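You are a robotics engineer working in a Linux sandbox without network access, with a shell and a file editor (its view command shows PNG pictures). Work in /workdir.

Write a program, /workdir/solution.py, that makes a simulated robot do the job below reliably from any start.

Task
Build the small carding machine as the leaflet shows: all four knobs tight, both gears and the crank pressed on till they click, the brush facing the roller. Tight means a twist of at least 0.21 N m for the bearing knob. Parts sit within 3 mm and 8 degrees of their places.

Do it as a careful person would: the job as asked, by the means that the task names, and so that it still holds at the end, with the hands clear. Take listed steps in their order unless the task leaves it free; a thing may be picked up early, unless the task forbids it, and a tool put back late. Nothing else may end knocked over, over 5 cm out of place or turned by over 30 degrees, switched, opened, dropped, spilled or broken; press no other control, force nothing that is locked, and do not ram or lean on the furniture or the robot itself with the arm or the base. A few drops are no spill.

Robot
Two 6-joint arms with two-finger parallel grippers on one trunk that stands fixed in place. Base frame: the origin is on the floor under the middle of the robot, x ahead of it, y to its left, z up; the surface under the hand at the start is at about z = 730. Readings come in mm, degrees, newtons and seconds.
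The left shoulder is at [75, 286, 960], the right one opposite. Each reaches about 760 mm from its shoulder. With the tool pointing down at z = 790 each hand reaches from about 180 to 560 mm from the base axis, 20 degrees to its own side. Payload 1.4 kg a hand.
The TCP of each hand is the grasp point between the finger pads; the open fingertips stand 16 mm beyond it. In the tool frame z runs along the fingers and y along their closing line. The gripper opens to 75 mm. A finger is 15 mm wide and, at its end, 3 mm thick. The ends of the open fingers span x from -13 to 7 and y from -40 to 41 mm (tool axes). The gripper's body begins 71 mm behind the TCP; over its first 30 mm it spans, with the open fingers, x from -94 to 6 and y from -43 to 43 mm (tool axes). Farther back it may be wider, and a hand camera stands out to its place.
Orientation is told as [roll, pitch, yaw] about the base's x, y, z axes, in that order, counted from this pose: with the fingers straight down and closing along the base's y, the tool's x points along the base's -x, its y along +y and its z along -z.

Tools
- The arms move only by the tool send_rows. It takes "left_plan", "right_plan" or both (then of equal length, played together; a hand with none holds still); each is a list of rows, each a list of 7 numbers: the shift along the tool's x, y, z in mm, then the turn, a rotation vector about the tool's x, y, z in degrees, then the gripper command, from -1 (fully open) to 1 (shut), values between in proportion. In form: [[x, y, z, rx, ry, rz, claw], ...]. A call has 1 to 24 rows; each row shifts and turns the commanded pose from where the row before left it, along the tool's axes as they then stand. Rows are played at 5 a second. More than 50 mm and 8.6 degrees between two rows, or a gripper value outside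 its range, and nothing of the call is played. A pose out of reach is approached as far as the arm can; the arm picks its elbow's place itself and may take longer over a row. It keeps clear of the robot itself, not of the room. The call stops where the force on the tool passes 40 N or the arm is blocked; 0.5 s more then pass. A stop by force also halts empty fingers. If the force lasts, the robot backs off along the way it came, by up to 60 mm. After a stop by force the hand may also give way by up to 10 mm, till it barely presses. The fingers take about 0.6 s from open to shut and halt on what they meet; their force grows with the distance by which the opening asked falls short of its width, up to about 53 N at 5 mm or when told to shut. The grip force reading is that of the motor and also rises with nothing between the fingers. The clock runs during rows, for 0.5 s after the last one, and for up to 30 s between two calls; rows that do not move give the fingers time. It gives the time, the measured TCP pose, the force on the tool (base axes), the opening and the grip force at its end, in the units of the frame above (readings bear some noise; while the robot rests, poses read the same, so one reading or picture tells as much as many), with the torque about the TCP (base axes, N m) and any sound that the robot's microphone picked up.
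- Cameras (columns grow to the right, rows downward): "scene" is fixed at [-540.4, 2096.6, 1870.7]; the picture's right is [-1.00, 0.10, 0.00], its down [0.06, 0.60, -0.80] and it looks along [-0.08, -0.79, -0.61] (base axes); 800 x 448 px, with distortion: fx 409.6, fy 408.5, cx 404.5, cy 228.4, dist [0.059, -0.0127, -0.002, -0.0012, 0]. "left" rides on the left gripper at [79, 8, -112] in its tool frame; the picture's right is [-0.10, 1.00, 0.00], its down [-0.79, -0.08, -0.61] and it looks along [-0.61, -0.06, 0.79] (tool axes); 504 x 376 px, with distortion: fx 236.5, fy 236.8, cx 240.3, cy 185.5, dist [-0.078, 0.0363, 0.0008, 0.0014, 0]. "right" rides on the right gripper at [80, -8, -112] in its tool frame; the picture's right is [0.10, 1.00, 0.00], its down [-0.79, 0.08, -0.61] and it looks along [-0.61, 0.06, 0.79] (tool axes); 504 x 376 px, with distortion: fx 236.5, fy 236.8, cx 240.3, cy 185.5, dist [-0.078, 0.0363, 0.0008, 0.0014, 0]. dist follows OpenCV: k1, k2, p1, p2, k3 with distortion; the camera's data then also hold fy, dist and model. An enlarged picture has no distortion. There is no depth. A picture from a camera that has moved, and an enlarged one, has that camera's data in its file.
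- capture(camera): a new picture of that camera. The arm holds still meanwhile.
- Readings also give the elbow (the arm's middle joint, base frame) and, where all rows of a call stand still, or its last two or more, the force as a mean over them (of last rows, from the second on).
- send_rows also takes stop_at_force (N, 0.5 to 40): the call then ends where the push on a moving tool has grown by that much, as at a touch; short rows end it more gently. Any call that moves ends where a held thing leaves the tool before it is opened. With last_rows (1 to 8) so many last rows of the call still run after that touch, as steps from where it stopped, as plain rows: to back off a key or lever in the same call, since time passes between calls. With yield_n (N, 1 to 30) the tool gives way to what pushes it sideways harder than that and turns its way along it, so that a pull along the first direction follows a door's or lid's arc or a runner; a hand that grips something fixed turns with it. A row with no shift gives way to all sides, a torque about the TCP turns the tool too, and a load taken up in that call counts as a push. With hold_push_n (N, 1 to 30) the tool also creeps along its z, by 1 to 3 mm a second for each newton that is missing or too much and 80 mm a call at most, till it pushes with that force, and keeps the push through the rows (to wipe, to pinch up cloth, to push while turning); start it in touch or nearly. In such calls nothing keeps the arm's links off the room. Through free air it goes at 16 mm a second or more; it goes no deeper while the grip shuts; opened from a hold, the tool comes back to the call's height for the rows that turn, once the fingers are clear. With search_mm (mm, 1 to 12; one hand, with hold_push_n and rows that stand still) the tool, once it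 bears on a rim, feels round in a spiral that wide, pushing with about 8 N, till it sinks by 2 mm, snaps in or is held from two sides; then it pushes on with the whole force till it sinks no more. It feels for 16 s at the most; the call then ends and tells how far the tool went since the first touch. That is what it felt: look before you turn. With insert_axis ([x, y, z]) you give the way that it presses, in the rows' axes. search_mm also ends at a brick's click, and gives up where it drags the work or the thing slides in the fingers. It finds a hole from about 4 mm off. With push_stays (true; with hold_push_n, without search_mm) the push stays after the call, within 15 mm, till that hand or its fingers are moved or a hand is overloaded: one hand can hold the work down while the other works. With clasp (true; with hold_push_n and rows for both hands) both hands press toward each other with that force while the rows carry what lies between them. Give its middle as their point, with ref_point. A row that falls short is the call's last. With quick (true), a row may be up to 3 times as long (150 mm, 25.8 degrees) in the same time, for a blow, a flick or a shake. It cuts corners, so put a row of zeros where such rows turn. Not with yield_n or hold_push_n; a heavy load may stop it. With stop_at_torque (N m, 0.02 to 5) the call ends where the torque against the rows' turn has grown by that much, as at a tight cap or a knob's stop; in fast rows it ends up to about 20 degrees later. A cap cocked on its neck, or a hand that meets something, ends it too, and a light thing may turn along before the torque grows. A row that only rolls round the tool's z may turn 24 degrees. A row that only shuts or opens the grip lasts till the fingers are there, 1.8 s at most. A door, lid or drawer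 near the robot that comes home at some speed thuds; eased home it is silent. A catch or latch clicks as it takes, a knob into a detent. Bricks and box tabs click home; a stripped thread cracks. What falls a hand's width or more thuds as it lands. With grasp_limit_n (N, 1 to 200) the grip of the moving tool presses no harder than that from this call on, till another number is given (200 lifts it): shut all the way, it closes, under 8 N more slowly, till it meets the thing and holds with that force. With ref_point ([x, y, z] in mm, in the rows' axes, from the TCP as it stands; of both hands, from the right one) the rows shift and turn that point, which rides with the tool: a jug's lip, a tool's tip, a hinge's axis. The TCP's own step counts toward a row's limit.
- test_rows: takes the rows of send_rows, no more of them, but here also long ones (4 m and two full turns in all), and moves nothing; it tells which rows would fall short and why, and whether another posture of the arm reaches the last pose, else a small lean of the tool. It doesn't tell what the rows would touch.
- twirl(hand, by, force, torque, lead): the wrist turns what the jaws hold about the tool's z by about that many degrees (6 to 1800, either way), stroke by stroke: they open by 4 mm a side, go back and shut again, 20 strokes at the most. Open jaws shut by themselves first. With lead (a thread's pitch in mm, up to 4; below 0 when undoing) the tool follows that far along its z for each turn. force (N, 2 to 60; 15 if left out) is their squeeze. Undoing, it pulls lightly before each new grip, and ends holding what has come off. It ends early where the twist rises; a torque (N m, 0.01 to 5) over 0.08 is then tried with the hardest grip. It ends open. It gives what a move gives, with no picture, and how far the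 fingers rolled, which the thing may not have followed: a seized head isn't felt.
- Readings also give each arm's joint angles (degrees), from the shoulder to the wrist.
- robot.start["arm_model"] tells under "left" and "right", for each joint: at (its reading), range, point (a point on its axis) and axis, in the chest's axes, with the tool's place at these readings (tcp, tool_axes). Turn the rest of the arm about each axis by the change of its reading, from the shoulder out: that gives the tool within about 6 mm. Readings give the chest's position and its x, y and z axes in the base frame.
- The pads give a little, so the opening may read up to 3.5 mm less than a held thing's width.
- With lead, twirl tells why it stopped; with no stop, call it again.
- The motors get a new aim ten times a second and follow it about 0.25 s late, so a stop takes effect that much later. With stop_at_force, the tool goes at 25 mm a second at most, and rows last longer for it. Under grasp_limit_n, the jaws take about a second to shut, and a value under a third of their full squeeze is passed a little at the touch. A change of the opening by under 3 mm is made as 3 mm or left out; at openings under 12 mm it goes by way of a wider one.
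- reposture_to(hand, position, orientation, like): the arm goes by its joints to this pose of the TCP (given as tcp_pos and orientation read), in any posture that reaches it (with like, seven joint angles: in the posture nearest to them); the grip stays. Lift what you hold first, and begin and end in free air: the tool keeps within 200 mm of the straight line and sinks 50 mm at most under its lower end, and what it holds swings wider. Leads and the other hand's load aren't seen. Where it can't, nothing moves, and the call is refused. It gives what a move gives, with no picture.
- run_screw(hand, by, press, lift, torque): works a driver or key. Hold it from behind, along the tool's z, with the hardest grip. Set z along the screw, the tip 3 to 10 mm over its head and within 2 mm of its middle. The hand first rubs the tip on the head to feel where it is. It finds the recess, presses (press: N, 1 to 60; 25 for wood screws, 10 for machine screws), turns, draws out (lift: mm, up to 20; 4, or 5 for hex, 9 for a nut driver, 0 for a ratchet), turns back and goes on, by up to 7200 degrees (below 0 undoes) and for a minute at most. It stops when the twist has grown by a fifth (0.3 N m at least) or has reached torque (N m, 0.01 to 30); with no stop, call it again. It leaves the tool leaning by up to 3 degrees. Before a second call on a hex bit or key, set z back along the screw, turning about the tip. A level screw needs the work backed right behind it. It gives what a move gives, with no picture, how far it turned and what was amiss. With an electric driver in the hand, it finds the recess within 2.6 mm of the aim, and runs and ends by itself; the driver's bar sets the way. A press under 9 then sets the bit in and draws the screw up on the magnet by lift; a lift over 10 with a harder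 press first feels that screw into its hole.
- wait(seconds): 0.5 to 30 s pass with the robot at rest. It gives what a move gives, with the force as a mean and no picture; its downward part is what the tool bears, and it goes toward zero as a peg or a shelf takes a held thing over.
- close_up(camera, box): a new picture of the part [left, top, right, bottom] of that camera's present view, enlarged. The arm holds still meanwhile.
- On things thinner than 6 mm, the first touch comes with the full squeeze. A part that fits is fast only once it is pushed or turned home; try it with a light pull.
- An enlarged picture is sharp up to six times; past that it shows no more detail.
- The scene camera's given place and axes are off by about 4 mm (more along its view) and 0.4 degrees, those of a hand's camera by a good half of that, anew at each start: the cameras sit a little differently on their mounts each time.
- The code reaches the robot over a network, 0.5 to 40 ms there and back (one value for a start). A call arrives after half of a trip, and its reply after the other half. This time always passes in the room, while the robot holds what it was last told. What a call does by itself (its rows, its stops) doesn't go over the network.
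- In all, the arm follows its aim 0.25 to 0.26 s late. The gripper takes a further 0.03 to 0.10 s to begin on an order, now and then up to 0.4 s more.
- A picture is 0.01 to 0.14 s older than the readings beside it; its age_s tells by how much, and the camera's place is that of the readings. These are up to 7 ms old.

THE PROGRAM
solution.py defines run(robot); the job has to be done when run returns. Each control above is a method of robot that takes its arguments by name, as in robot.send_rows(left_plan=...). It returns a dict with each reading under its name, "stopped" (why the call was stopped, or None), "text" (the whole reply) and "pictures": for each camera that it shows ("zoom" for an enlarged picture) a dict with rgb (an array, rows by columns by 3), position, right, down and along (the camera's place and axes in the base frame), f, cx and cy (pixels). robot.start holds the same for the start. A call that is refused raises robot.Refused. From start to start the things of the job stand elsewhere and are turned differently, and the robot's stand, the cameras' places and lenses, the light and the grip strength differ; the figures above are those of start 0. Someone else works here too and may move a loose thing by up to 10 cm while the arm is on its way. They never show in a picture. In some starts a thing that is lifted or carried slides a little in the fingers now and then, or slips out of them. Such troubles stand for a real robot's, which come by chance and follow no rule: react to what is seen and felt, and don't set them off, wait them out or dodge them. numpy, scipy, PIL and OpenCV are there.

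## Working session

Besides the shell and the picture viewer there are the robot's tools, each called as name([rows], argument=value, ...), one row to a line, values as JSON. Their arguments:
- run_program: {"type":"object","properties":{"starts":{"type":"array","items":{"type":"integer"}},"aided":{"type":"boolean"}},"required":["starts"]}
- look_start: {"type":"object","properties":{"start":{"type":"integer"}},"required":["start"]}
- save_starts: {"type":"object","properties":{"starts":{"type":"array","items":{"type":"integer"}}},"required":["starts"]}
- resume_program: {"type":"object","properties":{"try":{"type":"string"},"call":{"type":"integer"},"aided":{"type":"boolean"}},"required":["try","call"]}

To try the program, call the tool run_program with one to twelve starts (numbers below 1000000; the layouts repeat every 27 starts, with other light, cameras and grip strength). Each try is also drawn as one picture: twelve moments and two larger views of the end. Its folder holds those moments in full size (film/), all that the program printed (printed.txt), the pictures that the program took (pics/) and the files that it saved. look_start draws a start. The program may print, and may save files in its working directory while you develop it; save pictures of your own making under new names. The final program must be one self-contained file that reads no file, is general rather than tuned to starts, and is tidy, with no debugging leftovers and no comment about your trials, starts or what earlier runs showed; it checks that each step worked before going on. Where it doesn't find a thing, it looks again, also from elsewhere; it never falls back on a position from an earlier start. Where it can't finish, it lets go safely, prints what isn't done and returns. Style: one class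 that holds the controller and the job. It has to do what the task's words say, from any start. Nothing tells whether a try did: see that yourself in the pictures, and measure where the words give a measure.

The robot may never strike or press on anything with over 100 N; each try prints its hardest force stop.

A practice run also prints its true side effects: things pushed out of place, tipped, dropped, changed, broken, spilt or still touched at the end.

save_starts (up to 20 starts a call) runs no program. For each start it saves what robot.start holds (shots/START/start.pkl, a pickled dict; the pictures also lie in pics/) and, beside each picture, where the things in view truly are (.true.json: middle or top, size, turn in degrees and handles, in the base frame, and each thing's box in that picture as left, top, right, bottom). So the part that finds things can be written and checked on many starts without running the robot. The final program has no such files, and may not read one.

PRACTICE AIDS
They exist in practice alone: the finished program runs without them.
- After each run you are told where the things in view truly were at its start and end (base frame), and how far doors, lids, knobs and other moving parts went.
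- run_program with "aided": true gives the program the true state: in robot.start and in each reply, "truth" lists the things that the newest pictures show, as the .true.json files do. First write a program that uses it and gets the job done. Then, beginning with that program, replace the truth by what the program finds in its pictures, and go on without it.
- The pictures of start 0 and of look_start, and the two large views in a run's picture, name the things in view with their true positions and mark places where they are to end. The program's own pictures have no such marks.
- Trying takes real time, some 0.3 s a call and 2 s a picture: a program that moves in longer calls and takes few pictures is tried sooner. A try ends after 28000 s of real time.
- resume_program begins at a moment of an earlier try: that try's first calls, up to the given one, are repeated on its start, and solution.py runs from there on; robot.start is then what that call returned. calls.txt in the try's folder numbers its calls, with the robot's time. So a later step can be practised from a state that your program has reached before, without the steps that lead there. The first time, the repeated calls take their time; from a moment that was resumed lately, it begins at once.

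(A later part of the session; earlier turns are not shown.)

```bash
cd /workdir/dev/src; cat g_motion.py
```

```text
    # ------------------------------------------------------------ keeping clear

    def arm_shape(self, hand, q, opening=None):
        """Centres (..., n, 3) and radii of spheres that fill a hand and its arm."""
        local = hand_centres(self.opening(hand) if opening is None else opening)
        links, radii = arm_spheres(hand, q)
        centres = np.concatenate([carry(self.tool_at(hand, q), local), carry(self.base_error(hand), links)], -2)
        return centres, np.r_[HAND_SPHERES[:, 3], radii]

    def gaps(self, centres, radii, without=(), beyond=30.0):
        """The least distance from each set of spheres (m, n, 3) to the things on the bench."""
        points, radii = centres.reshape(-1, 3), np.broadcast_to(radii, centres.shape[:-1]).ravel()
        gap = np.full(len(points), beyond)
        for thing in self.things:
            if thing.lost or any(thing is t for t in without):
                continue
            model = thing.model
            local = carry(inverse(self.where(thing)), points)
            near = (np.abs(local - model.centre) - model.extent).max(1) < radii + beyond
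            for size in (radii <= 13, radii > 13):
                chosen = np.flatnonzero(near & size)
                if len(chosen):
                    found = distance(model, local[chosen], beyond + radii[chosen].max()) - radii[chosen]
                    gap[chosen] = np.minimum(gap[chosen], found)
        return gap.reshape(centres.shape[:-1]).min(-1)

    @staticmethod
    def arms_gap(centres, radii, other_centres, other_radii):
        """The least distance from each set of spheres (m, n, 3) to one other set."""
        gap = (cdist(centres.reshape(-1, 3), other_centres) - other_radii).min(1, initial=np.inf)
        return (gap.reshape(centres.shape[:-1]) - radii).min(-1)

    def read_shape(self, hand, q, opening=None, effort=0.0):
        """Like arm_shape, but where the robot takes the arm to be, which is what it guards itself by."""
        q = self.as_read(hand, q) + effort
        links, radii = arm_spheres(hand, q)
        centres = carry(forward(hand, q)[0], hand_centres(self.opening(hand) if opening is None else opening))
        return np.concatenate([centres, links], -2), np.r_[HAND_SPHERES[:, 3], radii]

    def own_gap(self, hand, q, opening):
        """The room between a hand and the robot itself, both as it truly stands and as the robot reads it."""
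        both = np.array([q, self.as_read(hand, q)])
        links, radii = arm_spheres(hand, both)
        bulk = HAND_SPHERES[:, 3] > 9
        centres = np.concatenate([carry(forward(hand, both)[0], hand_centres(opening)[..., bulk, :]), links[..., :1, :]], -2)
        sizes = np.r_[HAND_SPHERES[bulk, 3], radii[0]]
        trunk = distance(TRUNK, centres.reshape(-1, 3)).reshape(centres.shape[:-1]) - sizes
        upper_arm = length(centres[0, :, -21:-1, None] - links[0, :, None, -3:]) - sizes[-21:-1, None] - radii[-3:]
        return np.minimum(trunk.min((0, 2)), upper_arm.min((1, 2)))

    def clearance(self, hand, q, opening=None, without=(), with_load=False, mind_other=False, beyond=30.0):
        """The room left round an arm at each of the joint angles q (m, 6)."""
        load, opening = self.arms[hand].load, self.opening(hand) if opening is None else opening
        centres, radii = self.arm_shape(hand, q, opening)
        gap = self.own_gap(hand, q, opening)
        if load and with_load:
            cloud = carry(self.tool_at(hand, q) @ load.local, load.model.cloud)
            gap = np.minimum(gap, distance(TRUNK, cloud.reshape(-1, 3)).reshape(len(q), -1).min(1))
            centres, radii = np.concatenate([centres, cloud], 1), np.pad(radii, (0, cloud.shape[1]))
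        skipped = [*without, load] + ([] if mind_other else [self.arms[OTHER[hand]].load])
        gap = np.minimum(gap, self.gaps(centres, radii, skipped, beyond))
        if mind_other:
            other = self.arm_shape(OTHER[hand], self.joints(OTHER[hand]))
            near = (length(other[0][:, None] - centres.reshape(-1, 3)[::7]).min(1) < 170) & (other[1] > 4)
            gap = np.minimum(gap, self.arms_gap(centres, radii, other[0][near], other[1][near]) - 10)
        return gap

    def lead_out(self, hand, q):
        """The nearest joint angles, a straight move up or back from q, that leave arm and load good room."""
        T, steps = self.tool_at(hand, q), np.arange(0, 130, 8.0)
        ways = unit(np.array([Z, -T[:3, 2], Z - T[:3, 2], -X, Z - X, Z + Y, Z - Y]))
        lines, room = self.joints_for(hand, shifted(T, steps[:, None] * ways[:, None]))
        gap = self.clearance(hand, lines.reshape(-1, 6), with_load=True, mind_other=True, beyond=25).reshape(room.shape)
        narrowest = np.minimum.accumulate(np.where((room > 2) | (steps == 0), gap, -np.inf), 1)
        merit = np.where(narrowest > min(gap[0, 0] - 0.7, 9), np.minimum(gap, 24) - 0.04 * steps, -np.inf)
        return lines.reshape(-1, 6)[merit.argmax()]

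    def route(self, hand, start, goal, margin):
        """Joint angles to pass on the way to goal, such that arm and load keep a margin; None if there are none."""
        ends = forward(hand, [start, goal])[0]
        end_gaps = self.clearance(hand, np.array([start, goal]), with_load=True, mind_other=True)
        stops = [start, goal, self.rest_joints(hand)]
        for T, rise, back in itertools.product(ends, (35, 80, 140, 210), (0, 0.6, 1.5)):
            inward = unit((SHOULDER * [1, SIDE[hand], 1] - T[:3, 3]) * [1, 1, 0])
            q, room = backward(hand, shifted(T, rise * (Z + back * inward)))
            stops += [q] if room > 2 else []
        for T, back in itertools.product(ends, (40, 90)):
            q, room = backward(hand, T @ pose(-back * Z))
            stops += [q] if room > 2 else []
        for share in self.random.uniform(size=20):
            q = start + share * (goal - start) + self.random.normal(size=6) * 18 - [0, 20, 0, 0, 0, 0]
            stops += [q] if backward(hand, forward(hand, q)[0])[1] > 10 and q[2] > 25 else []
        stops = np.array(stops)
        roomy = self.clearance(hand, stops, with_load=True, mind_other=True) > margin
        vias = [k for k in range(2, len(stops)) if roomy[k]]
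        cost = length((stops[:, None] - stops) * [1.5, 1.5, 1.2, 0.8, 0.8, 0.5]) + 8
        ways = [(0, *via, 1) for count in (0, 1, 2) for via in itertools.permutations(vias, count)]
        ways += [(0, a, 2, b, 1) for a, b in itertools.permutations(vias[1:], 2) if roomy[2]]
        ways.sort(key=lambda way: cost[way[:-1], way[1:]].sum())
        free = {}

        def passable(a, b):
            if (a, b) not in free:
                q = np.linspace(stops[a], stops[b], int(cost[a, b] / 2.5) + 2)
                tools = forward(hand, q)[0]
                need = np.full(len(q), margin)
                for end, gap in zip(ends, end_gaps):
                    need = np.minimum(need, gap - 1 + 0.15 * length(tools[:, :3, 3] - end[:3, 3]))
                free[a, b] = (self.clearance(hand, q, with_load=True, mind_other=True, beyond=margin + 1) > need).all()
            return free[a, b]

        for way in ways:
            legs = list(zip(way, way[1:]))
            if len(free) < 150 and all(free.get(leg, True) for leg in legs) and all(passable(*leg) for leg in legs):
                return stops[list(way)]
        return None

    @staticmethod
    def rest_joints(hand):
        return backward(hand, pose([270, SIDE[hand] * 320, 1010], spin(1, -15) @ DOWN))[0]

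    # ------------------------------------------------------------ moving

    def as_read(self, hand, q):
        """The joint readings at which the arm truly stands at q."""
        return q - self.joint_error(hand, q - self.joint_error(hand, q))

    def effort(self, hand, force, point, q=None):
        """By how much the soft joints must be aimed beyond where they stand to exert a force at a point."""
        _, points, axes = forward(hand, self.joints(hand) if q is None else q)
        return (np.cross(point[..., None, :] - points, force) * axes).sum(-1) / 1000 * (1 / STIFFNESS + USUAL_FLEX)

    def burden(self, hand, q):
        """The effort that bears the weight of the hand's load."""
        load = self.arms[hand].load
        return self.effort(hand, WEIGHTS[load.kind] * Z, (self.tool_at(hand, q) @ load.local)[..., :3, 3], q) if load else 0.0

    def aim_for(self, hand, q):
        """The joint angles to command for the arm to truly stand at q."""
        return self.as_read(hand, q) + self.burden(hand, q) + self.arms[hand].sag

    def aimed(self, hand):
        """The true pose that the tool would have if nothing held it back."""
        q = backward(hand, self.arms[hand].aim)[0] - self.arms[hand].sag
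        q = q + self.joint_error(hand, q)
        return self.tool_at(hand, q - self.burden(hand, q))

    @staticmethod
    def in_rows(poses, pace):
        """The poses after the first, with more put in where a step is too long for one row."""
        rows = []
        for start, change in zip(poses, difference(np.array(poses[:-1]), np.array(poses[1:]))):
            count = int(max(length(change[:3]) / 48, length(change[3:]) / 8.3) / pace) + 1
            rows.append(nudged(start, np.outer(np.arange(1, count + 1) / count, change)))
        return np.concatenate(rows)

    def send(self, runs, **options):
        """Command a run of poses for each hand in runs, all in one call. Gives why it was stopped, if it was."""
        for hand, aims in runs.items():
            steps = inverse(np.concatenate([[self.arms[hand].aim], aims[:-1]])) @ aims
            turns = Rotation.from_matrix(steps[:, :3, :3]).as_rotvec(degrees=True)
            rows = np.c_[steps[:, :3, 3], turns, np.full(len(steps), self.arms[hand].claw)]
            options[hand + '_plan'] = rows.round(4).tolist()
        try:
            self.take_reading(self.robot.send_rows(**options))
        except self.robot.Refused as refusal:
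            raise Trouble(f'a move was refused: {refusal}') from refusal
        for hand, aims in runs.items():
            self.arms[hand].aim = self.read_pose(hand) if self.reading['stopped'] else aims[-1]
        return self.reading['stopped']

    def play(self, hand, aims, opening=None, again=True, **options):
        """Set the fingers, then command a run of poses. Gives False where a twist or the arm's reach ended it."""
        arm, asked = self.arms[hand], aims
        if opening is not None:
            arm.claw, aims = float(np.clip(1 - 2 * opening / FULL_OPENING, -1, 1)), [arm.aim, *aims]
        aims = self.in_rows([arm.aim, *aims], 3 if options.get('quick') else 1)
        for first in range(0, len(aims), 24):
            chunk = np.concatenate([[arm.aim], aims[first:first + 24]])
            stopped = self.send({hand: chunk[1:]}, **options)
            if stopped:
                if again and not first and re.search('row 1 .*blocked', stopped):
                    return self.play(hand, asked, opening, False, **options)
                if 'torque grew' not in stopped:
                    raise Trouble(stopped.split(';')[0])
                return False
            short = re.search(r'out of reach.*?row (\d+).*?short by ([\d.]+) mm and ([\d.]+) deg', self.reading['text'])
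            if short:
                row = int(short[1])
                back = difference(chunk[row], chunk[row - 1])
                sizes = length(back.reshape(2, 3))
                share = sizes @ [float(short[2]), float(short[3])] / max(sizes @ sizes, 1e-9)
                arm.aim = nudged(chunk[row], min(share, 1) * back)
                return False
        return True

    def follow(self, hand, stops, pace):
        """Go through true joint angles in straight joint moves, easing in and out.

        A stop leaves the robot's own aim only roughly known, so it is set right by where the arm comes to rest.
        """
        arm, expected = self.arms[hand], forward(hand, self.as_read(hand, stops[-1]))[0]
        arm.sag = np.zeros(6)
        stops = [backward(hand, arm.aim)[0]] + [self.aim_for(hand, q) for q in stops]
        q = np.concatenate([np.linspace(a, b, 40, endpoint=False) for a, b in zip(stops, stops[1:])] + [stops[-1:]])
        tools = forward(hand, q)[0]
        steps = difference(tools[:-1], tools[1:])
        effort = np.maximum.reduce([length(steps[:, :3]) / 36, length(steps[:, 3:]) / 7.5,
                                    np.abs(np.diff(q, axis=0)).max(1) / 8]) / pace
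        done = np.r_[0, np.cumsum(effort + 1e-9)]
        speeds = np.ones(int(done[-1]) + 3)
        speeds[[0, -2, -1]] = 0.5, 0.5, 0.2
        marks = np.cumsum(speeds) / speeds.sum() * done[-1]
        if not self.play(hand, forward(hand, np.array([np.interp(marks, done, joint) for joint in q.T]).T)[0]):
            return False
        miss = difference(expected, self.read_pose(hand))
        arm.aim = nudged(arm.aim, np.interp(length(miss * [1, 1, 1, 4, 4, 4]), (6, 14), (0.12, 0.9)) * miss)
        return True

    def travel(self, hand, goal):
        """Like go_to, but the other arm makes room if it has to."""
        alone, together = (self.clearance(hand, goal[None], with_load=True, mind_other=minded)[0] for minded in (False, True))
        if together < min(alone, 25) and not self.arms[OTHER[hand]].load:
            self.rest(OTHER[hand])
        try:
            self.go_to(hand, goal)
        except Trouble:
            if self.reading['stopped'] or self.arms[OTHER[hand]].load:
                raise
            self.rest(OTHER[hand])
            self.go_to(hand, goal)

    def go_to(self, hand, goal):
        """Go to true joint angles by a clear way, with a straight run where start or end is tight."""
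        start = self.joints(hand)
        ends = self.lead_out(hand, start), self.lead_out(hand, goal)
        for margin, pace in ((22, 1), (11, 0.4)):
            stops = self.route(hand, *ends, margin)
            if stops is not None:
                break
        else:
            raise Trouble(f'there is no clear way for the {hand} arm')
        arrived = np.abs(stops[0] - start).max() < 0.3 or self.glide(hand, self.tool_at(hand, stops[0]), 14)
        arrived = arrived and self.follow(hand, stops[1:], pace)
        arrived = arrived and (np.abs(stops[-1] - goal).max() < 0.3 or self.glide(hand, self.tool_at(hand, goal), 10))
        if not arrived:
            raise Trouble(f'the {hand} arm was stopped on its way')

    def rest(self, hand):
        if np.abs(self.joints(hand) - self.rest_joints(hand)).max() > 4:
            self.go_to(hand, self.rest_joints(hand))

    def trace(self, hand, tools, efforts=0.0, **options):
        """Lead the tool through true poses that lie close together; efforts are added to the joints' aims."""
        q = self.aim_for(hand, self.joints_for(hand, tools)[0]) + efforts
        if q[-1, 2] < 20:
            raise Trouble(f'the {hand} arm would be stretched too far')
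        return self.play(hand, forward(hand, q)[0], **options)

    def glide(self, hand, goal, step=8.0, **options):
        """Move the tool along a straight line."""
        start = self.aimed(hand)
        change = difference(start, goal)
        count = int(max(length(change[:3]), 2 * length(change[3:])) / step) + 1
        return self.trace(hand, nudged(start, np.outer(np.arange(1, count + 1) / count, change)), **options)

    def ease(self, hand, goal):
        """Take the aim straight through the joints to a pose near the tool, which lets any push fade."""
        start = backward(hand, self.arms[hand].aim)[0]
        end = self.aim_for(hand, self.joints_for(hand, goal)[0])
        count = int(np.abs(end - start).max() / 2) + 2
        self.play(hand, forward(hand, np.linspace(start, end, count + 1)[1:])[0])

    def settle(self, hand, goal, spots, tolerance, way=Z, lead=()):
        """Correct the aim till spots that ride on the tool stand within tolerance; along way counts less.

        With lead, the tool first creeps in from those distances along way, so that no joint has to turn back.
        """
        arm, sag, excess = self.arms[hand], self.arms[hand].sag, 1
        for short in [*lead] + [0] * (7 - len(lead) // 2):
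            aim = shifted(goal, short * way)
            if length(difference(self.aimed(hand), aim)) > 0.2 and not self.glide(hand, aim):
                raise Trouble(f'the {hand} hand was stopped')
            here = self.where(hand)
            miss = carry(here, spots) - carry(aim, spots)
            excused = (0.75 if lead else 0.6) * np.outer(miss @ way, way)
            if not short and length(miss - excused).max() < tolerance:
                return
            if excess > 1 and length(miss).max() > 4:
                arm.sag = sag
                self.ease(hand, here)
                raise Trouble(f'the {hand} hand is held back')
            wanted, reached = self.joints_for(hand, np.array([shifted(aim, excused.mean(0) * bool(lead)), here]))[0]
            arm.sag = arm.sag + 0.75 * (wanted - reached)
            pull = difference(*forward(hand, [reached, reached + arm.sag])[0])
            excess = max(1, np.abs(arm.sag).max() / 7, length(pull * [1, 1, 1, 3, 3, 3]) / 17)
            arm.sag /= excess

    def fingers(self, hand, opening):
        self.play(hand, [], opening)

    def ready(self, hand, opening):
        """Set the empty fingers for their next task, once they are clear of what they last stood round."""
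        start = self.joints(hand)
        clear = self.lead_out(hand, start)
        if np.abs(clear - start).max() > 0.3:
            self.glide(hand, self.tool_at(hand, clear), 14)
        before = self.opening(hand)
        self.fingers(hand, opening)
        if self.opening(hand) > opening + 5:
            self.fingers(hand, before)
            raise Trouble(f'something is between the fingers of the {hand} hand')

    def snap(self, hand, points=None, least=90):
        """A view from a hand's camera, enlarged to just hold the given points."""
        lens = self.arms[hand].lens
        size = np.array(lens['rgb'].shape[1::-1])
        low, high = np.zeros(2), size
        if points is not None:
            seen = carry(inverse(self.camera(hand)), points)
            pixels = lens['f'] * seen[:, :2] / np.maximum(seen[:, 2:], 20) + [lens['cx'], lens['cy']]
            pixels = np.clip(pixels, 0, size)
            half = size / 2 * np.clip(((np.ptp(pixels, axis=0) + 24) / size).max(), least / size[0], 1)
            middle = np.clip((pixels.min(0) + pixels.max(0)) / 2, half, size - half)
            low, high = middle - half, middle + half
        picture = self.robot.close_up(camera=hand, box=[int(round(v)) for v in (*low, *high)])['pictures']['zoom']
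        if self.bench.lost:
            self.balance(hand, picture)
        return self.prepare_view(hand, picture)

    def viewpoints(self, hand, points, ranges, through=(), unlike=(), faces=Z):
        """Joint angles from which the hand's camera sees the points, the best first.

        The things in through hide nothing. Lines of sight like those in unlike are avoided, and so are
        those that graze a plane with the normal faces.
        """
        arm, target = self.arms[hand], points.mean(0)
        away, bearing, slant, roll = grid(ranges, np.arange(0, 360, 20), (12, 27, 42, 57, 72), (-60, -30, 0, 30, 60))
        R = spin(2, bearing) @ spin(1, -slant) @ DOWN @ spin(2, roll) @ spin(1, 17)
        sight = R @ spin(1, -17) @ Z
        q, room = self.joints_for(hand, pose(target - away[:, None] * sight - R @ arm.mount[:3, 3], R))
        cameras = self.tool_at(hand, q) @ arm.mount
        seen = carry(inverse(cameras), points)
        across, down = seen[..., 0] / seen[..., 2], seen[..., 1] / seen[..., 2]
        framed = (np.abs(across) < 1) & (down > -0.77) & (down < -0.12)
        cost = away / 250 + slant / 90 + length(q - self.joints(hand)) / 120
        cost += 5 * np.exp(-(sight @ faces / 0.35) ** 2)
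        for earlier in unlike:
            cost += 2 * np.exp(-(length(sight - earlier) / 0.5) ** 2)
        chosen = np.flatnonzero((room > 20) & (cameras[:, 0, 3] > 150))
        chosen = chosen[np.argsort((cost - 4 * framed.mean(1))[chosen])[:150]]
        if len(chosen):
            chosen = chosen[self.clearance(hand, q[chosen], with_load=True, mind_other=True) > 25][:50]
        centres, radii = self.arm_shape(OTHER[hand], self.joints(OTHER[hand]))
        for k in chosen:
            origin = cameras[k, :3, 3]
            rays = points - origin
            along = np.clip((centres - origin) @ rays.T / (rays ** 2).sum(1), 0, 1)
            free = (length(origin + along[..., None] * rays - centres[:, None]) > radii[:, None]).all(0)
            free &= self.first_hits(origin, rays, without=through)[0] > 1 - 3 / length(rays)
            cost[k] -= 5 * (framed[k] & free).mean()
        return q[chosen[np.argsort(cost[chosen])]]

    def look_at(self, hand, points, ranges, through=(), unlike=()):
        """Bring a hand's camera to a good place and take in a view of the points."""
        places = self.viewpoints(hand, points, ranges, through, unlike)
        if len(places) < 20 and not self.arms[OTHER[hand]].load:
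            self.rest(OTHER[hand])
            places = self.viewpoints(hand, points, ranges, through, unlike)
        for q in places[:6]:
            try:
                self.travel(hand, q)
            except Trouble:
                continue
            view = self.snap(hand, points)
            self.absorb([view])
            view.sight = unit(points.mean(0) - self.camera(hand)[:3, 3])
            return self.keep(view)
        raise Trouble(f'the {hand} camera has no place to look from')
```

```bash
cd /workdir/dev/src; cat i_handling.py i_tpress.py
```

```text
    # ------------------------------------------------------------ handling a part

    def views_of(self, thing, hands, spots=()):
        """From each camera, a view of a thing with its surroundings and enlarged ones of the spots it can see."""
        T, views = self.where(thing), []
        for hand in hands:
            views.append(self.snap(hand, carry(T, thing.model.centre + (thing.model.extent + 25) * CUBE)))
            for spot in spots:
                pixel = self.project(views[-1], carry(inverse(self.camera(hand)), [spot]))
                if length(thing.model.extent) > 40 and self.in_view(views[-1], pixel)[0]:
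                    views.insert(0, self.snap(hand, spot + 20 * CUBE))
        return views

    def holds(self, hand, width):
        return max(width - 7.5, 0.35 * width) < self.opening(hand) < width + 3

    def watch(self, thing, hands, spots=()):
        """Measure anew how a held part sits in the fingers, and how it stands to what is round it.

        How far a small part is from the hand's own camera is only taken from the other one.
        """
        hand = thing.parent
        if not self.holds(hand, self.arms[hand].width):
            raise Trouble(f'the {thing.kind} has left the fingers')
        views = self.views_of(thing, hands, spots)
        aside = sum(line.worth.sum() for line in self.gather([v for v in views if v.hand != hand], [thing], 5))
        blind = unit(self.arms[hand].mount[:3, 3] - 10 * Z) * (aside < 10 and length(thing.model.extent) < 40)
        if not self.confirm(thing, views, SLIP, pivot=10 * Z, blind=blind):
            raise Trouble(f'the {thing.kind} is not seen in the fingers')

    def grasp(self, thing, hold):
        """Take a part from the other hand, or take it up from where it lies."""
        hand, giver = hold.hand, thing.parent if isinstance(thing.parent, str) else None
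        arm, spot, planned = self.arms[hand], [10 * Z], self.where(thing)
        lean = 0 if giver else LEANS[self.lean_costs(hand, thing, hold.tool[None], np.array([hold.width]), LEANS).argmin()]
        tool, wide = askew(hold.tool, lean), hold.width + SPARE + abs(lean) / 3
        self.ready(hand, wide)
        self.travel(hand, self.joints_for(hand, planned @ tool @ pose(-BACK_OFF * Z))[0])
        for back in (BACK_OFF, 0):
            self.settle(hand, self.where(thing) @ tool @ pose(-back * Z), spot, 1 + back / 10)
            if giver:
                self.watch(thing, SIDE)
            elif back:
                seen = self.confirm(thing, self.views_of(thing, [hand]), [2, 2, 0.5, 1, 1, 1])
                if not seen or length(difference(planned, self.where(thing))) > 12:
                    thing.checked, thing.left_at = False, None
                    raise Trouble(f'the {thing.kind} is not where it was')
            else:
                self.loosen(thing, [0.5] * 6)
                self.absorb(self.views_of(thing, [hand]))
        self.settle(hand, self.where(thing) @ tool, spot, 1.0)
        self.fingers(hand, 0)
        if not (self.holds(hand, hold.width) or self.holds(hand, hold.width + abs(lean) / 3)):
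            self.fingers(hand, wide)
            self.back_off(hand)
            thing.checked = False
            raise Trouble(f'the grip on the {thing.kind} missed')
        way, held = self.way_out(thing), inverse(self.where(hand)) @ self.where(thing) @ hold.tool
        squared = pose(held[:3, 3] * [1, 0, 1], turning(np.degrees(np.cross(held[:3, 1], Y))) @ held[:3, :3])
        self.believe(thing, hand, squared @ inverse(hold.tool), [0.1] * 6)
        self.loosen(thing, [0.5, 0.4, 0.5 + abs(lean) / 5, 0.8, 1, 0.8], 10 * Z)
        arm.load, arm.width, thing.left_at = thing, hold.width, None
        if giver:
            self.arms[giver].load = None
            self.fingers(giver, self.arms[giver].width + SPARE)
            self.back_off(giver)
        else:
            self.draw_out(thing, way + abs(lean) / 2 * Z)
        self.watch(thing, SIDE if giver else [hand])

    def draw_out(self, thing, way):
        """Shift a part that was just gripped along way. If it does not come, it is put back."""
        hand = thing.parent
        start = self.where(hand)
        self.glide(hand, shifted(start, way), 5)
        if (shifted(start, way) - self.where(hand))[:3, 3] @ unit(way) > 18 + 4 * WEIGHTS[thing.kind]:
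            self.glide(hand, start, 5)
            self.release(thing, self.bench)
            thing.checked = False
            raise Trouble(f'the {thing.kind} is stuck')

    def back_off(self, hand):
        self.glide(hand, self.where(hand) @ pose(-BACK_OFF * Z))

    def release(self, thing, parent):
        """Open the fingers and draw the hand back; the part then rides on parent."""
        hand = thing.parent
        self.believe(thing, parent, inverse(self.where(parent)) @ self.where(thing), [1, 1, 2, 2, 2, 1])
        self.arms[hand].load, thing.left_at = None, (parent, thing.local)
        self.fingers(hand, self.arms[hand].width + SPARE)
        self.back_off(hand)

    def free_spots(self, model, sides, keep_off):
        """Poses at which a part can lie flat with room round it, also off the (model, pose) pairs in keep_off."""
        bench, set_down, count = self.where(self.bench), self.heights(), 6000
        R = spin(2, self.random.uniform(0, 360, count)) @ sides[self.random.integers(len(sides), size=count)]
        places = carry(bench, self.random.uniform([-160, -540, 0], [160, 640, 0], (count, 3)))
        poses = set_down(model, pose(places, R) @ pose(-model.centre), np.zeros(count, int))
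        x, y, _ = np.abs(np.moveaxis(carry(inverse(bench) @ poses, model.cloud[::3]), -1, 0))
        poses = poses[(x < 162).all(1) & ((y < 437).all(1) | (y > 440).all(1))]
        for shift in [0 * X, *spin(2, np.arange(0, 360, 45)) @ (20 * X)]:
            poses = poses[set_down(model, shifted(poses, shift), np.ones(len(poses), int))[:, 2, 3] < poses[:, 2, 3] + 1]
        return poses[self.room_off(model, poses, keep_off) > 26]

    @staticmethod
    def room_off(model, poses, keep_off):
        """How far a part at each of some poses stays from all the (model, pose) pairs in keep_off."""
        gaps = np.full(len(poses), np.inf)
        for other, T in keep_off:
            points = carry(inverse(T) @ poses, model.cloud[::3])
            gaps = np.minimum(gaps, distance(other, points.reshape(-1, 3)).reshape(points.shape[:2]).min(1))
        return gaps

    def vacate(self, keep_off):
        """Lay aside the loose parts that are in the way of the (model, pose) pairs in keep_off."""
        for thing in self.loose_parts():
            if self.room_off(thing.model, self.where(thing)[None], keep_off)[0] < 14 and not self.relocate(thing, keep_off):
                self.uncover(thing, keep_off)
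                self.relocate(thing, keep_off)

    def loose_parts(self):
        return [t for t in self.things if t.kind in LOOSE and t.parent is self.bench and not t.lost]

    def put_down(self, thing, sides=None, keep_off=()):
        """Lay a held part on a free spot in easy reach, on one of the given sides or else little turned."""
        hand = thing.parent
        if sides is None or not stands(thing.model, sides).all():
            sides = Rotation.create_group('O').as_matrix()
            sides = sides[np.argsort(-(sides[:, 2] @ self.where(thing)[2, :3]) - 0.9 * stands(thing.model, sides))[:12]]
        poses = self.free_spots(thing.model, sides, keep_off)
        tools = poses @ inverse(thing.local)
        costs = self.hold_costs(hand, tools, np.full(len(tools), self.arms[hand].width), 40 * Z, [thing], -3)
        costs += 25 * np.exp(-self.gaps(carry(poses, thing.model.cloud), 0.0, [thing, self.bench], 50.0) / 10)
        costs += 10 * ~stands(thing.model, poses[:, :3, :3]) + 3 * (1 - poses[:, 2, 2]) + np.abs(poses[:, 0, 3] - 420) / 40
        costs += length(difference(tools, self.where(hand)[None])) / 150
        costs += 4 * (self.room_off(thing.model, poses, [(FORECOURT, self.where(self.frame))]) < 14)
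        if not np.isfinite(costs).any():
            raise Trouble(f'there is no free spot for the {thing.kind}')
        goal = poses[costs.argmin()]
        self.travel(hand, self.joints_for(hand, shifted(goal, 25 * Z) @ inverse(thing.local))[0])
        self.watch(thing, [hand])
        with contextlib.suppress(Trouble):
            self.settle(hand, shifted(goal, 14 * Z) @ inverse(thing.local), carry(thing.local, [thing.model.centre]), 2.5)
        self.glide(hand, shifted(goal, -2 * Z) @ inverse(thing.local), 3)
        self.release(thing, self.bench)
        thing.checked = False
        self.make_sure(thing)

    def relocate(self, thing, keep_off=()):
        """Take a part up with the easiest grip, if there is any, and lay it down elsewhere on the same side."""
        self.make_sure(thing)
        grips, starts, side = GRIPS[thing.kind], self.start_costs(thing), self.where(thing)[None, :3, :3]
        hand = min(SIDE, key=lambda hand: (grips.cost + starts[hand]).min())
        best = (grips.cost + starts[hand]).argmin()
        if np.isinf(starts[hand][best]):
            return False
        self.grasp(thing, SimpleNamespace(hand=hand, tool=grips.tool[best], width=grips.width[best]))
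        self.put_down(thing, side, keep_off)
        return True

    def uncover(self, thing, keep_off=()):
        """Make room for the fingers round a part by laying aside the loose parts that keep them from it."""
        T = self.where(thing)
        near = sorted((t for t in self.loose_parts() if t is not thing), key=lambda t: self.gap_between(t, thing))
        for count in range(1, min(len(near), 3) + 1):
            if any(np.isfinite(costs).any() for costs in self.start_costs(thing, near[:count]).values()):
                moved = [self.relocate(t, [(ELBOW_ROOM, pose(T[:3, 3])), (thing.model, T), *keep_off]) for t in near[:count]]
                if any(moved):
                    return
        thing.checked = False
        raise Trouble(f'the {thing.kind} is out of reach')

    def gap_between(self, thing, other):
        return self.room_off(thing.model, self.where(thing)[None], [(other.model, self.where(other))])[0]

    def hand_over(self, thing, hold):
        """Pass a part to the other hand in the given grip, if there is a place where the hands can meet for that."""
        giver, taker, options = thing.parent, hold.hand, []
        poses, own = self.meeting_poses(thing, 12000), inverse(thing.local)
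        cost = (self.meeting_costs(giver, poses, own[None]) + self.meeting_costs(taker, poses, hold.tool[None]))[:, 0]
        cost += np.maximum(self.where(self.bench)[0, 3] - 150 - poses[:, 0, 3], 0) / 25
        for k in np.argsort(cost)[:min(np.isfinite(cost).sum(), 60)]:
            q = self.joints_for(giver, poses[k] @ own)[0]
            taking = self.joints_for(taker, poses[k] @ hold.tool @ pose(np.outer([0, -BACK_OFF], Z)))[0]
            centres, radii = self.arm_shape(giver, q)
            room = min(self.clearance(giver, q[None], with_load=True)[0], self.clearance(taker, taking).min(),
                       self.arms_gap(*self.arm_shape(taker, taking), centres[radii > 20], radii[radii > 20]).min() + 10)
            if room > 25:
                centres, radii = self.read_shape(giver, q)
                seeming = self.arms_gap(*self.read_shape(taker, taking), centres[radii > 9], radii[radii > 9]).min()
                options.append((cost[k] + max(12 - seeming, 0) / 2, q))
                if seeming > 12:
                    break
        if options:
            self.rest(taker)
            self.travel(giver, min(options, key=lambda option: option[0])[1])
            self.grasp(thing, hold)

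    def fetch(self, thing, place):
        """Get a part into a hand, in a grip with which it can be put on its seat."""
        grips, ends = GRIPS[thing.kind], self.end_costs(thing, place)
        if all(np.isinf(costs).all() for costs in ends.values()):
            raise Trouble(f'the place of the {place.name} is out of reach')
        if isinstance(thing.parent, str):
            self.watch(thing, [thing.parent])
        for _ in range(8):
            hand = thing.parent
            if not isinstance(hand, str):
                self.make_sure(thing)
                holds = self.plan(thing, self.start_costs(thing), ends)
                if holds:
                    self.grasp(thing, holds[0])
                elif not self.relocate(thing):
                    self.uncover(thing)
                continue
            turned = grips.turns @ inverse(thing.local)
            costs = self.seat_costs(hand, thing, place, turned, np.full(len(turned), self.arms[hand].width), 2)
            ends['held'] = costs.min()
            holds = self.plan(thing, {side: np.full(len(grips.cost), np.inf) for side in SIDE}, ends)
            if len(holds) == 1:
                thing.local = inverse(turned[costs.argmin()])
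                return
            if holds:
                self.hand_over(thing, holds[1])
            else:
                self.put_down(thing)
        raise Trouble(f'there is no good grip on the {thing.kind}')

    def post_watcher(self, thing, spots, way):
        """Bring the free hand's camera to where it sees the spots from another side. Gives the cameras to use."""
        hand = thing.parent
        points = (spots[:, None] + 9 * CUBE).reshape(-1, 3)
        sight = unit(points.mean(0) - self.camera(hand)[:3, 3])
        for q in self.viewpoints(OTHER[hand], points, (230, 300, 380, 470), [self.frame], [sight, -Z], way)[:4]:
            with contextlib.suppress(Trouble):
                self.go_to(OTHER[hand], q)
                return list(SIDE)
        return [hand]

    def engage(self, thing, place):
        """Line a held part up with its seat and feel it in by a few millimetres. Gives the cameras that see it."""
        hand, way = thing.parent, self.where(self.frame)[:3, :3] @ place.way
        bite = min(place.entry - place.rest + 2, 9)

        def tool(short):
            return self.target(place, short) @ inverse(thing.local)

        def spots():
            return carry(self.target(place, place.entry), place.spots)

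        self.travel(hand, self.joints_for(hand, tool(place.entry + place.hover))[0])
        hands = self.post_watcher(thing, np.r_[spots(), carry(self.where(thing), place.spots)], way)
        self.watch(thing, hands)
        if self.frame.support < 0.42 and not self.frame.checked:
            raise Trouble('the frame is not where it was')
        for _ in range(5):
            if place.hover > HOVER:
                self.settle(hand, tool(place.entry + place.hover - 4), carry(thing.local, place.spots), 1.8, way)
                self.watch(thing, hands)
                self.settle(hand, tool(place.entry + place.hover - 8), carry(thing.local, place.spots), 1.2, way)
            self.settle(hand, tool(place.entry + 8), carry(thing.local, place.spots), 1.8, way)
            self.watch(thing, hands, spots())
            self.settle(hand, tool(place.entry + 1), carry(thing.local, place.spots), 0.8, way, (4.5, 2))
            bottom = tool(place.entry - bite)
            self.glide(hand, bottom, 2.5)
            for radius in (1.5, 3):
                if (self.where(hand) - bottom)[:3, 3] @ way > bite - 4.5:
                    self.stir(hand, tool(place.entry - 2), way, radius, spots().mean(0), FEEL)
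                    self.glide(hand, bottom, 2.5)
            self.watch(thing, hands)
            short, aside = self.offset(thing, place)
            if short.max() < place.entry - 2.5 and aside.max() < 2.5:
                return hands
            self.glide(hand, tool(place.entry + place.hover))
        raise Trouble(f'the {thing.kind} does not go in')

    def stir(self, hand, goal, way, radius, point, force):
        """Circle about a pose in a spiral that opens and closes again, bearing lightly against way at a point."""
        across, rows = unit(np.cross(way, [0.1, 1, 0.1])), np.arange(20)[:, None]
        angle, size = rows * 2 * np.pi / 6.5, radius * np.interp(rows, (0, 7, 15, 19), (0.4, 1, 1, 0))
        self.trace(hand, shifted(goal, size * (np.cos(angle) * across + np.sin(angle) * np.cross(way, across))),
                   np.interp(rows, (0, 2, 17, 19), (0.3, 1, 1, 0)) * self.effort(hand, -force * way, point))

    def set_on(self, thing, place):
        """Put a held part on its seat and let go."""
        hand = thing.parent
        hands = self.engage(thing, place)
        way = self.where(self.frame)[:3, :3] @ place.way
        bottom = self.target(place, place.rest - 2) @ inverse(thing.local)
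        self.glide(hand, bottom, 4)
        if (self.where(hand) - bottom)[:3, 3] @ way > 5 or place.axle is not None:
            self.stir(hand, bottom, way, 1.2, carry(self.where(thing), place.spots).mean(0), 2 * FEEL)
        self.release(thing, self.frame)
        self.loosen(self.frame, BUDGE / 2)
        self.frame.checked = False
        return hands

    def review(self, thing, place, hands):
        """See whether a part that was let go stayed where the fingers left it or settled on its seat.

        Unless the cameras of hands both show it there, closer views from two new sides decide.
        """
        views = self.views_of(thing, hands)
        thing.lost = True
        self.absorb(views)
        left = self.where(thing)
        short = 0 if place.axle is None else self.offset(thing, place)[0][0]
        doubt = [1, 1, 1.5, 2, 2, 1] if place.axle is None else [1, 1, 1.5, 4, 6, 2]
        for closer in (False, True):
            views = self.look_twice(thing, carry(left, thing.model.cloud), []) if closer else views
            trials = [self.try_pose(thing, T, views, doubt) for T in (left, self.target(place, short))]
            best = max(trials, key=lambda trial: trial.evidence)
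            self.restore(best.state)
            notched = thing.kind != 'block' or self.notch_evidence(thing, best.pose, views) > 4
            if best.support > LIKELY and best.parallax > 0.35 and notched and self.is_on(thing, place):
                return
        if not notched:
            thing.left_at = None
        if not (best.support > LIKELY and notched and self.is_on(thing, place)):
            thing.checked = False
            raise Trouble(f'the {place.name} is not seen to sit right')

    def is_on(self, thing, place):
        """Whether a part sits on its seat, or far enough on it to be screwed or pressed home."""
        short, aside = self.offset(thing, place)
        allowed = place.entry - 3 if place.rest else 2.6
        return not isinstance(thing.parent, str) and np.abs(short).max() < allowed and aside.max() < 2.5



    # ------------------------------------------------------------ pressing

    def bearings(self, hand, face, force, run=0.0, moving=()):
        """Tool poses on a face (z outward) whose fingertips bear on it either side of its middle, with their costs.

        The face gives way by run, and the things in moving go with it.
        """
        around, tilt = grid(np.arange(0, 360, 15), np.arange(-45, 46, 15))
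        tips = np.c_[-6 * np.sign(tilt), 0 * tilt, 16 + 0 * tilt]
        tools = pose(R=spin(2, around) @ spin(1, 180 + tilt)) @ pose(-tips)
        near, way, widths = face @ pose(7 * Z) @ tools, face[:3, 2], np.full(len(tools), STRADDLE - SPARE)
        costs = np.maximum(self.hold_costs(hand, near, widths, 7 * way, ()),
                           self.hold_costs(hand, shifted(near, -(run + 3) * way), widths, 10 * way, moving))
        options = []
        for k in np.flatnonzero(np.isfinite(costs)):
            q = self.joints_for(hand, near[k])[0]
            effort = self.effort(hand, -force * way, face[:3, 3], q)
            room = slack(self.as_read(hand, q) + effort)
            if room > 3:
                shapes = self.arm_shape(hand, q, STRADDLE), self.read_shape(hand, q, STRADDLE, effort)
                cost = costs[k] + np.abs(effort).max() / 1.5 + 40 / room
                options.append(SimpleNamespace(hand=hand, tool=tools[k], tip=tips[k], cost=cost, shapes=shapes))
        return sorted(options, key=lambda option: option.cost)[:30]

    def pair_of_bearings(self, top, thing, hub, run):
        """The best way for one hand to bear down on the face top while the other pushes on the face hub of a thing."""
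        options = []
        for hand in SIDE:
            pushes = self.bearings(OTHER[hand], hub, PUSHES[0], run, [thing])
            for down, push in itertools.product(self.bearings(hand, top, HOLD_DOWN), pushes):
                true, seeming = (self.arms_gap(a[0][None], a[1], *b)[0] for a, b in zip(down.shapes, push.shapes))
                if true > 28:
                    options.append((down.cost + push.cost + max(25 - seeming, 0) / 2, down, push))
        if not options:
            raise Trouble('there is no room for both hands to press')
        return min(options, key=lambda option: option[0])[1:]

    def bear(self, bearing, face, newtons):
        """The poses to command for a hand to push on a face, with one force for each row."""
        q = self.joints_for(bearing.hand, face @ bearing.tool)[0]
        efforts = np.outer(newtons, self.effort(bearing.hand, -face[:3, 2], face[:3, 3]))
        return forward(bearing.hand, self.aim_for(bearing.hand, q) + efforts)[0]

    def press(self, thing, place):
        """Push a part along its axle till it clicks, while the other hand holds the frame down by the nearest knob."""
        short = self.offset(thing, place)[0][0]
        knob = min((other for other in self.seats if other.kind == 'knob'),
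                   key=lambda other: length(other.home[:3, 3] - place.home[:3, 3]))

        def top():
            return self.where(knob.part) @ pose(33 * Z)

        def hub(out=short):
            return self.target(place, out) @ pose(-place.spots[0], spin(1, -90))

        down, push = self.pair_of_bearings(top(), thing, hub(), short)
        self.rest(push.hand)
        for bearing, face in ((down, top), (push, hub)):
            self.ready(bearing.hand, STRADDLE)
            self.go_to(bearing.hand, self.joints_for(bearing.hand, face() @ pose(14 * Z) @ bearing.tool)[0])
            self.absorb(self.views_of(thing, [bearing.hand]))
        for bearing, face in ((down, top), (push, hub)):
            self.settle(bearing.hand, face() @ bearing.tool, [bearing.tip], 1.2, face()[:3, 2], (6, 3))
        try:
            for force in PUSHES:
                self.glide(push.hand, hub(2) @ push.tool, 3)
                holding = np.interp(range(24), (-1, 5, 17, 23), (0, HOLD_DOWN, HOLD_DOWN, 0))
                pushing = np.interp(range(24), (4, 11, 12, 19), (0, force, force, 0))
                self.send({down.hand: self.bear(down, top(), holding), push.hand: self.bear(push, hub(2), pushing)})
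                if self.clicked:
                    return
            raise Trouble(f'the {place.name} does not click')
        finally:
            for bearing, face in ((push, hub), (down, top)):
                self.ease(bearing.hand, face() @ pose(14 * Z) @ bearing.tool)
            self.loosen(self.frame, BUDGE)
```

```bash
cd /workdir; sed -n 385,440p runs/059_start74/log.txt | cut -c1-200; echo ...; sed -n 1205,1237p runs/059_start74/log.txt | cut -c1-200
```

```text
 518   673   trial ev 28.0 sup 0.90 par 0.99 at [-0.4 -0.5 0.5 0.3 -1.0 -0.1]
 518   673   offset short [0.7 0.3] entry 31 aside [0.7 0.4]
 518   673 > mount far left washer
 518   673  real 1044 {'close_up': 83, 'send_rows': 306}
 518   673  CHECKPOINT far left washer
 518   673  > relocate brush
 518   673   > inspect brush
 520   677    look#101 r cam [0.3 -2.2 0.4] | frame 0.83/220  | brush 0.64/208 [-0.0 0.4 0.2 0.1 -0.0 -0.0]
 522   682    look#102 r cam [-0.5 0.7 0.8] | frame 0.85/164  | brush 0.72/184 [-0.0 -0.0 0.0 -0.4 -0.2 -0.2]
 522   682    find brush True 0.69 [525.7 -181.7 766.5] up [0.1 -0.6 -0.8]
 522   682   > grasp brush
 523   685    fingers right 58 -> 58.0
 526   690    settle right 1 miss [2.0 -1.2 0.9]
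 527   690    look#103 r cam [-0.2 -0.8 -0.7] | frame 0.79/195  | brush 0.87/128 [0.5 0.1 -0.3 0.1 0.6 -0.7]
 531   694    settle right 4 miss [0.2 0.4 0.5]
 532   694    look#104 r cam [-0.4 0.9 0.1] | frame 0.83/149  | brush 0.86/84 [0.0 0.1 0.2 -0.1 -0.1 0.0]
 535   697    settle right 3 miss [-0.5 0.4 -1.0]
 536   699    fingers right 0 -> 46.9
 537   700    drawn out brush lag 2.6
 538   700    look#105 r cam [0.4 -0.8 -1.0] | frame 0.78/178  | brush 0.81/63 [-0.8 -0.2 -1.7 0.0 -0.4 -0.2]
 538   700   > put_down brush
 542   708    look#106 r cam [0.4 0.7 -0.4] | frame 0.00/0  | brush 0.61/76 [0.9 -0.2 -1.7 -0.4 0.3 -0.3]
 543   710    settle right 1 miss [-0.9 -0.8 0.7]
 544   711    > release brush bench
 545   713     fingers right 58 -> 58.0
 546   714    > inspect brush
 549   718     mistrust right
 549   718     look#107 r cam [-0.2 -0.9 -0.2] | frame 0.00/0  | brush 0.11/113 [-0.1 -0.1 -0.0 0.2 0.2 0.0]
 551   721     mistrust right
 551   721     look#108 r cam [0.0 0.0 0.0] | frame 0.00/0  | brush 0.02/183 [0.0 0.0 0.0 0.0 0.0 0.0]
 551   721     find brush True 0.64 [430.8 -326.2 765.2] up [-0.0 -0.6 -0.8]
 551   721  > drag
 551   721   stud [-40.0 -108.0 0.0] way [-6.8 -1.2 -0.0] left at [-51.1 -104.0 110.1] z [0.9 -0.3 -0.2] y [0.3 0.9 0.0]
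 553   726   fingers left 16 -> 16.1
 557   732   look#109 l cam [-0.5 -1.4 0.5] | frame 0.97/120  | brush 0.00/0 [0.0 0.0 0.0 0.0 0.0 0.0]
 558   734   settle left 1 miss [-1.2 -0.1 1.2]
 559   734   look#110 l cam [0.1 0.2 0.3] | frame 0.96/107  | brush 0.00/0 [0.0 0.0 0.0 0.0 0.0 0.0]
 560   735   settle left 1 miss [-0.3 0.2 0.6]
 561   736   fingers left 0 -> 5.1
 562   738   drawn; left [-2.4 2.8 -0.3 0.3 0.2 1.0] effort [2.2 0.2 0.5 1.6 -1.6 0.2] F [10.0 -0.1 -0.2]
 564   740   fingers left 16 -> 16.1
 565   741  > find_frame
 568   745   look#111 l cam [-0.7 -0.8 0.0] | frame 0.87/265  | brush 0.00/0 [0.0 0.0 0.0 0.0 0.0 0.0]
 570   751   look#112 r cam [-0.3 0.1 0.4] | frame 0.86/341  | brush 0.00/0 [0.0 0.0 0.0 0.0 0.0 0.0]
 570   751   frame at [-56.7 1.8 0.0 0.1 -0.1 22.1]
 570   751  > drag
 570   751   stud [-40.0 -108.0 0.0] way [-6.3 -1.1 -0.0] left at [-51.1 -104.0 110.1] z [0.9 -0.3 -0.2] y [0.3 0.9 0.0]
 571   758   fingers left 16 -> 16.1
 574   762   look#113 l cam [1.5 0.6 0.9] | frame 0.96/114  | brush 0.00/0 [0.0 0.0 0.0 0.0 0.0 0.0]
 575   763   settle left 1 miss [1.8 0.3 1.3]
 576   763   look#114 l cam [-0.3 0.1 -0.1] | frame 0.97/109  | brush 0.00/0 [0.0 0.0 0.0 0.0 0.0 0.0]
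 578   766   settle left 2 miss [0.6 0.1 1.9]
 579   767   fingers left 0 -> 5.1
 580   768   drawn; left [-2.3 2.7 -0.1 0.3 0.3 1.2] effort [2.1 0.2 0.5 1.6 -1.5 0.2] F [8.2 0.8 -0.3]
 582   770   fingers left 16 -> 16.1
 583   772  > find_frame
...
1594  2489  CHECKPOINT large gear
1594  2489  offset short [-62.5] entry 10.5 aside [244.0]
1594  2489  offset short [-62.5] entry 10.5 aside [244.0]
1594  2489  plan large gear 1.2 left at[0.0 31.2 26.0] z[-0.0 -0.0 -1.0]
1594  2489  > grasp large gear
1595  2491   fingers left 20 -> 20.1
1598  2497   settle left 1 miss [-0.1 -1.5 2.9]
1599  2497   look#299 l cam [0.3 -0.4 0.2] | frame 0.00/0  | large gear 0.82/80 [-1.4 -1.7 -0.0 0.0 1.1 0.2]
1602  2500   settle left 3 miss [0.3 -0.2 -1.1]
1603  2500   look#300 l cam [-0.0 0.1 0.3] | frame 0.00/0  | large gear 0.95/58 [0.3 -0.6 -0.3 -0.0 0.0 0.0]
1604  2501   settle left 1 miss [0.3 0.0 -0.5]
1605  2502   fingers left 0 -> 9.8
1606  2504   drawn out large gear lag 7.6
1607  2504   look#301 l cam [0.5 0.6 -0.6] | frame 0.00/0  | large gear 0.99/45 [0.9 0.0 0.8 0.6 -0.3 0.3]
1607  2504  plan large gear 0.7 left at[0.1 32.5 25.7] z[-0.0 -0.0 -1.0]
1607  2504  > engage large gear large gear
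1615  2517   look#302 lr cam [-1.3 -0.9 -0.2] [-0.6 -0.2 -0.4] | frame 0.70/165  | large gear 0.69/132 [-2.9 -0.0 -1.2 0.1 -0.1 -0.4]
1619  2522   TROUBLE the left hand is held back
1619  2522   CHECKPOINT t1
1619  2522  > recover
1622  2530   > find_frame
1624  2533    look#303 r cam [0.0 -0.4 0.3] | frame 0.80/220  | large gear 0.00/0 [0.0 0.0 -0.0 0.0 0.0 0.0]
1626  2536    look#304 r cam [0.4 1.4 0.1] | frame 0.90/310  | large gear 0.00/0 [0.0 0.0 0.0 -0.0 -0.0 0.0]
1626  2536    frame at [-57.4 1.3 0.2 0.0 -0.2 21.7]
1626  2536  real 2980 {'close_up': 193, 'send_rows': 1700}
1626  2536  CHECKPOINT large gear again
1626  2536  offset short [140.7] entry 10.5 aside [405.4]
1627  2536  look#305 l cam [-0.0 0.3 0.6] | frame 0.62/117  | large gear 0.97/50 [1.0 0.3 -1.2 -0.2 1.6 0.2]
1627  2536  plan large gear 2.4 left at[-0.5 -7.5 37.7] z[0.0 -0.7 -0.8]
1627  2536  > engage large gear large gear
1632  2551   look#306 lr cam [-1.0 -1.2 -0.7] [-0.5 -1.4 -0.2] | frame 0.73/154  | large gear 0.69/131 [-0.6 -0.1 1.0 0.0 -1.1 -0.6]
1636  2556   TROUBLE the left hand is held back
1636  2556   CHECKPOINT t2
```

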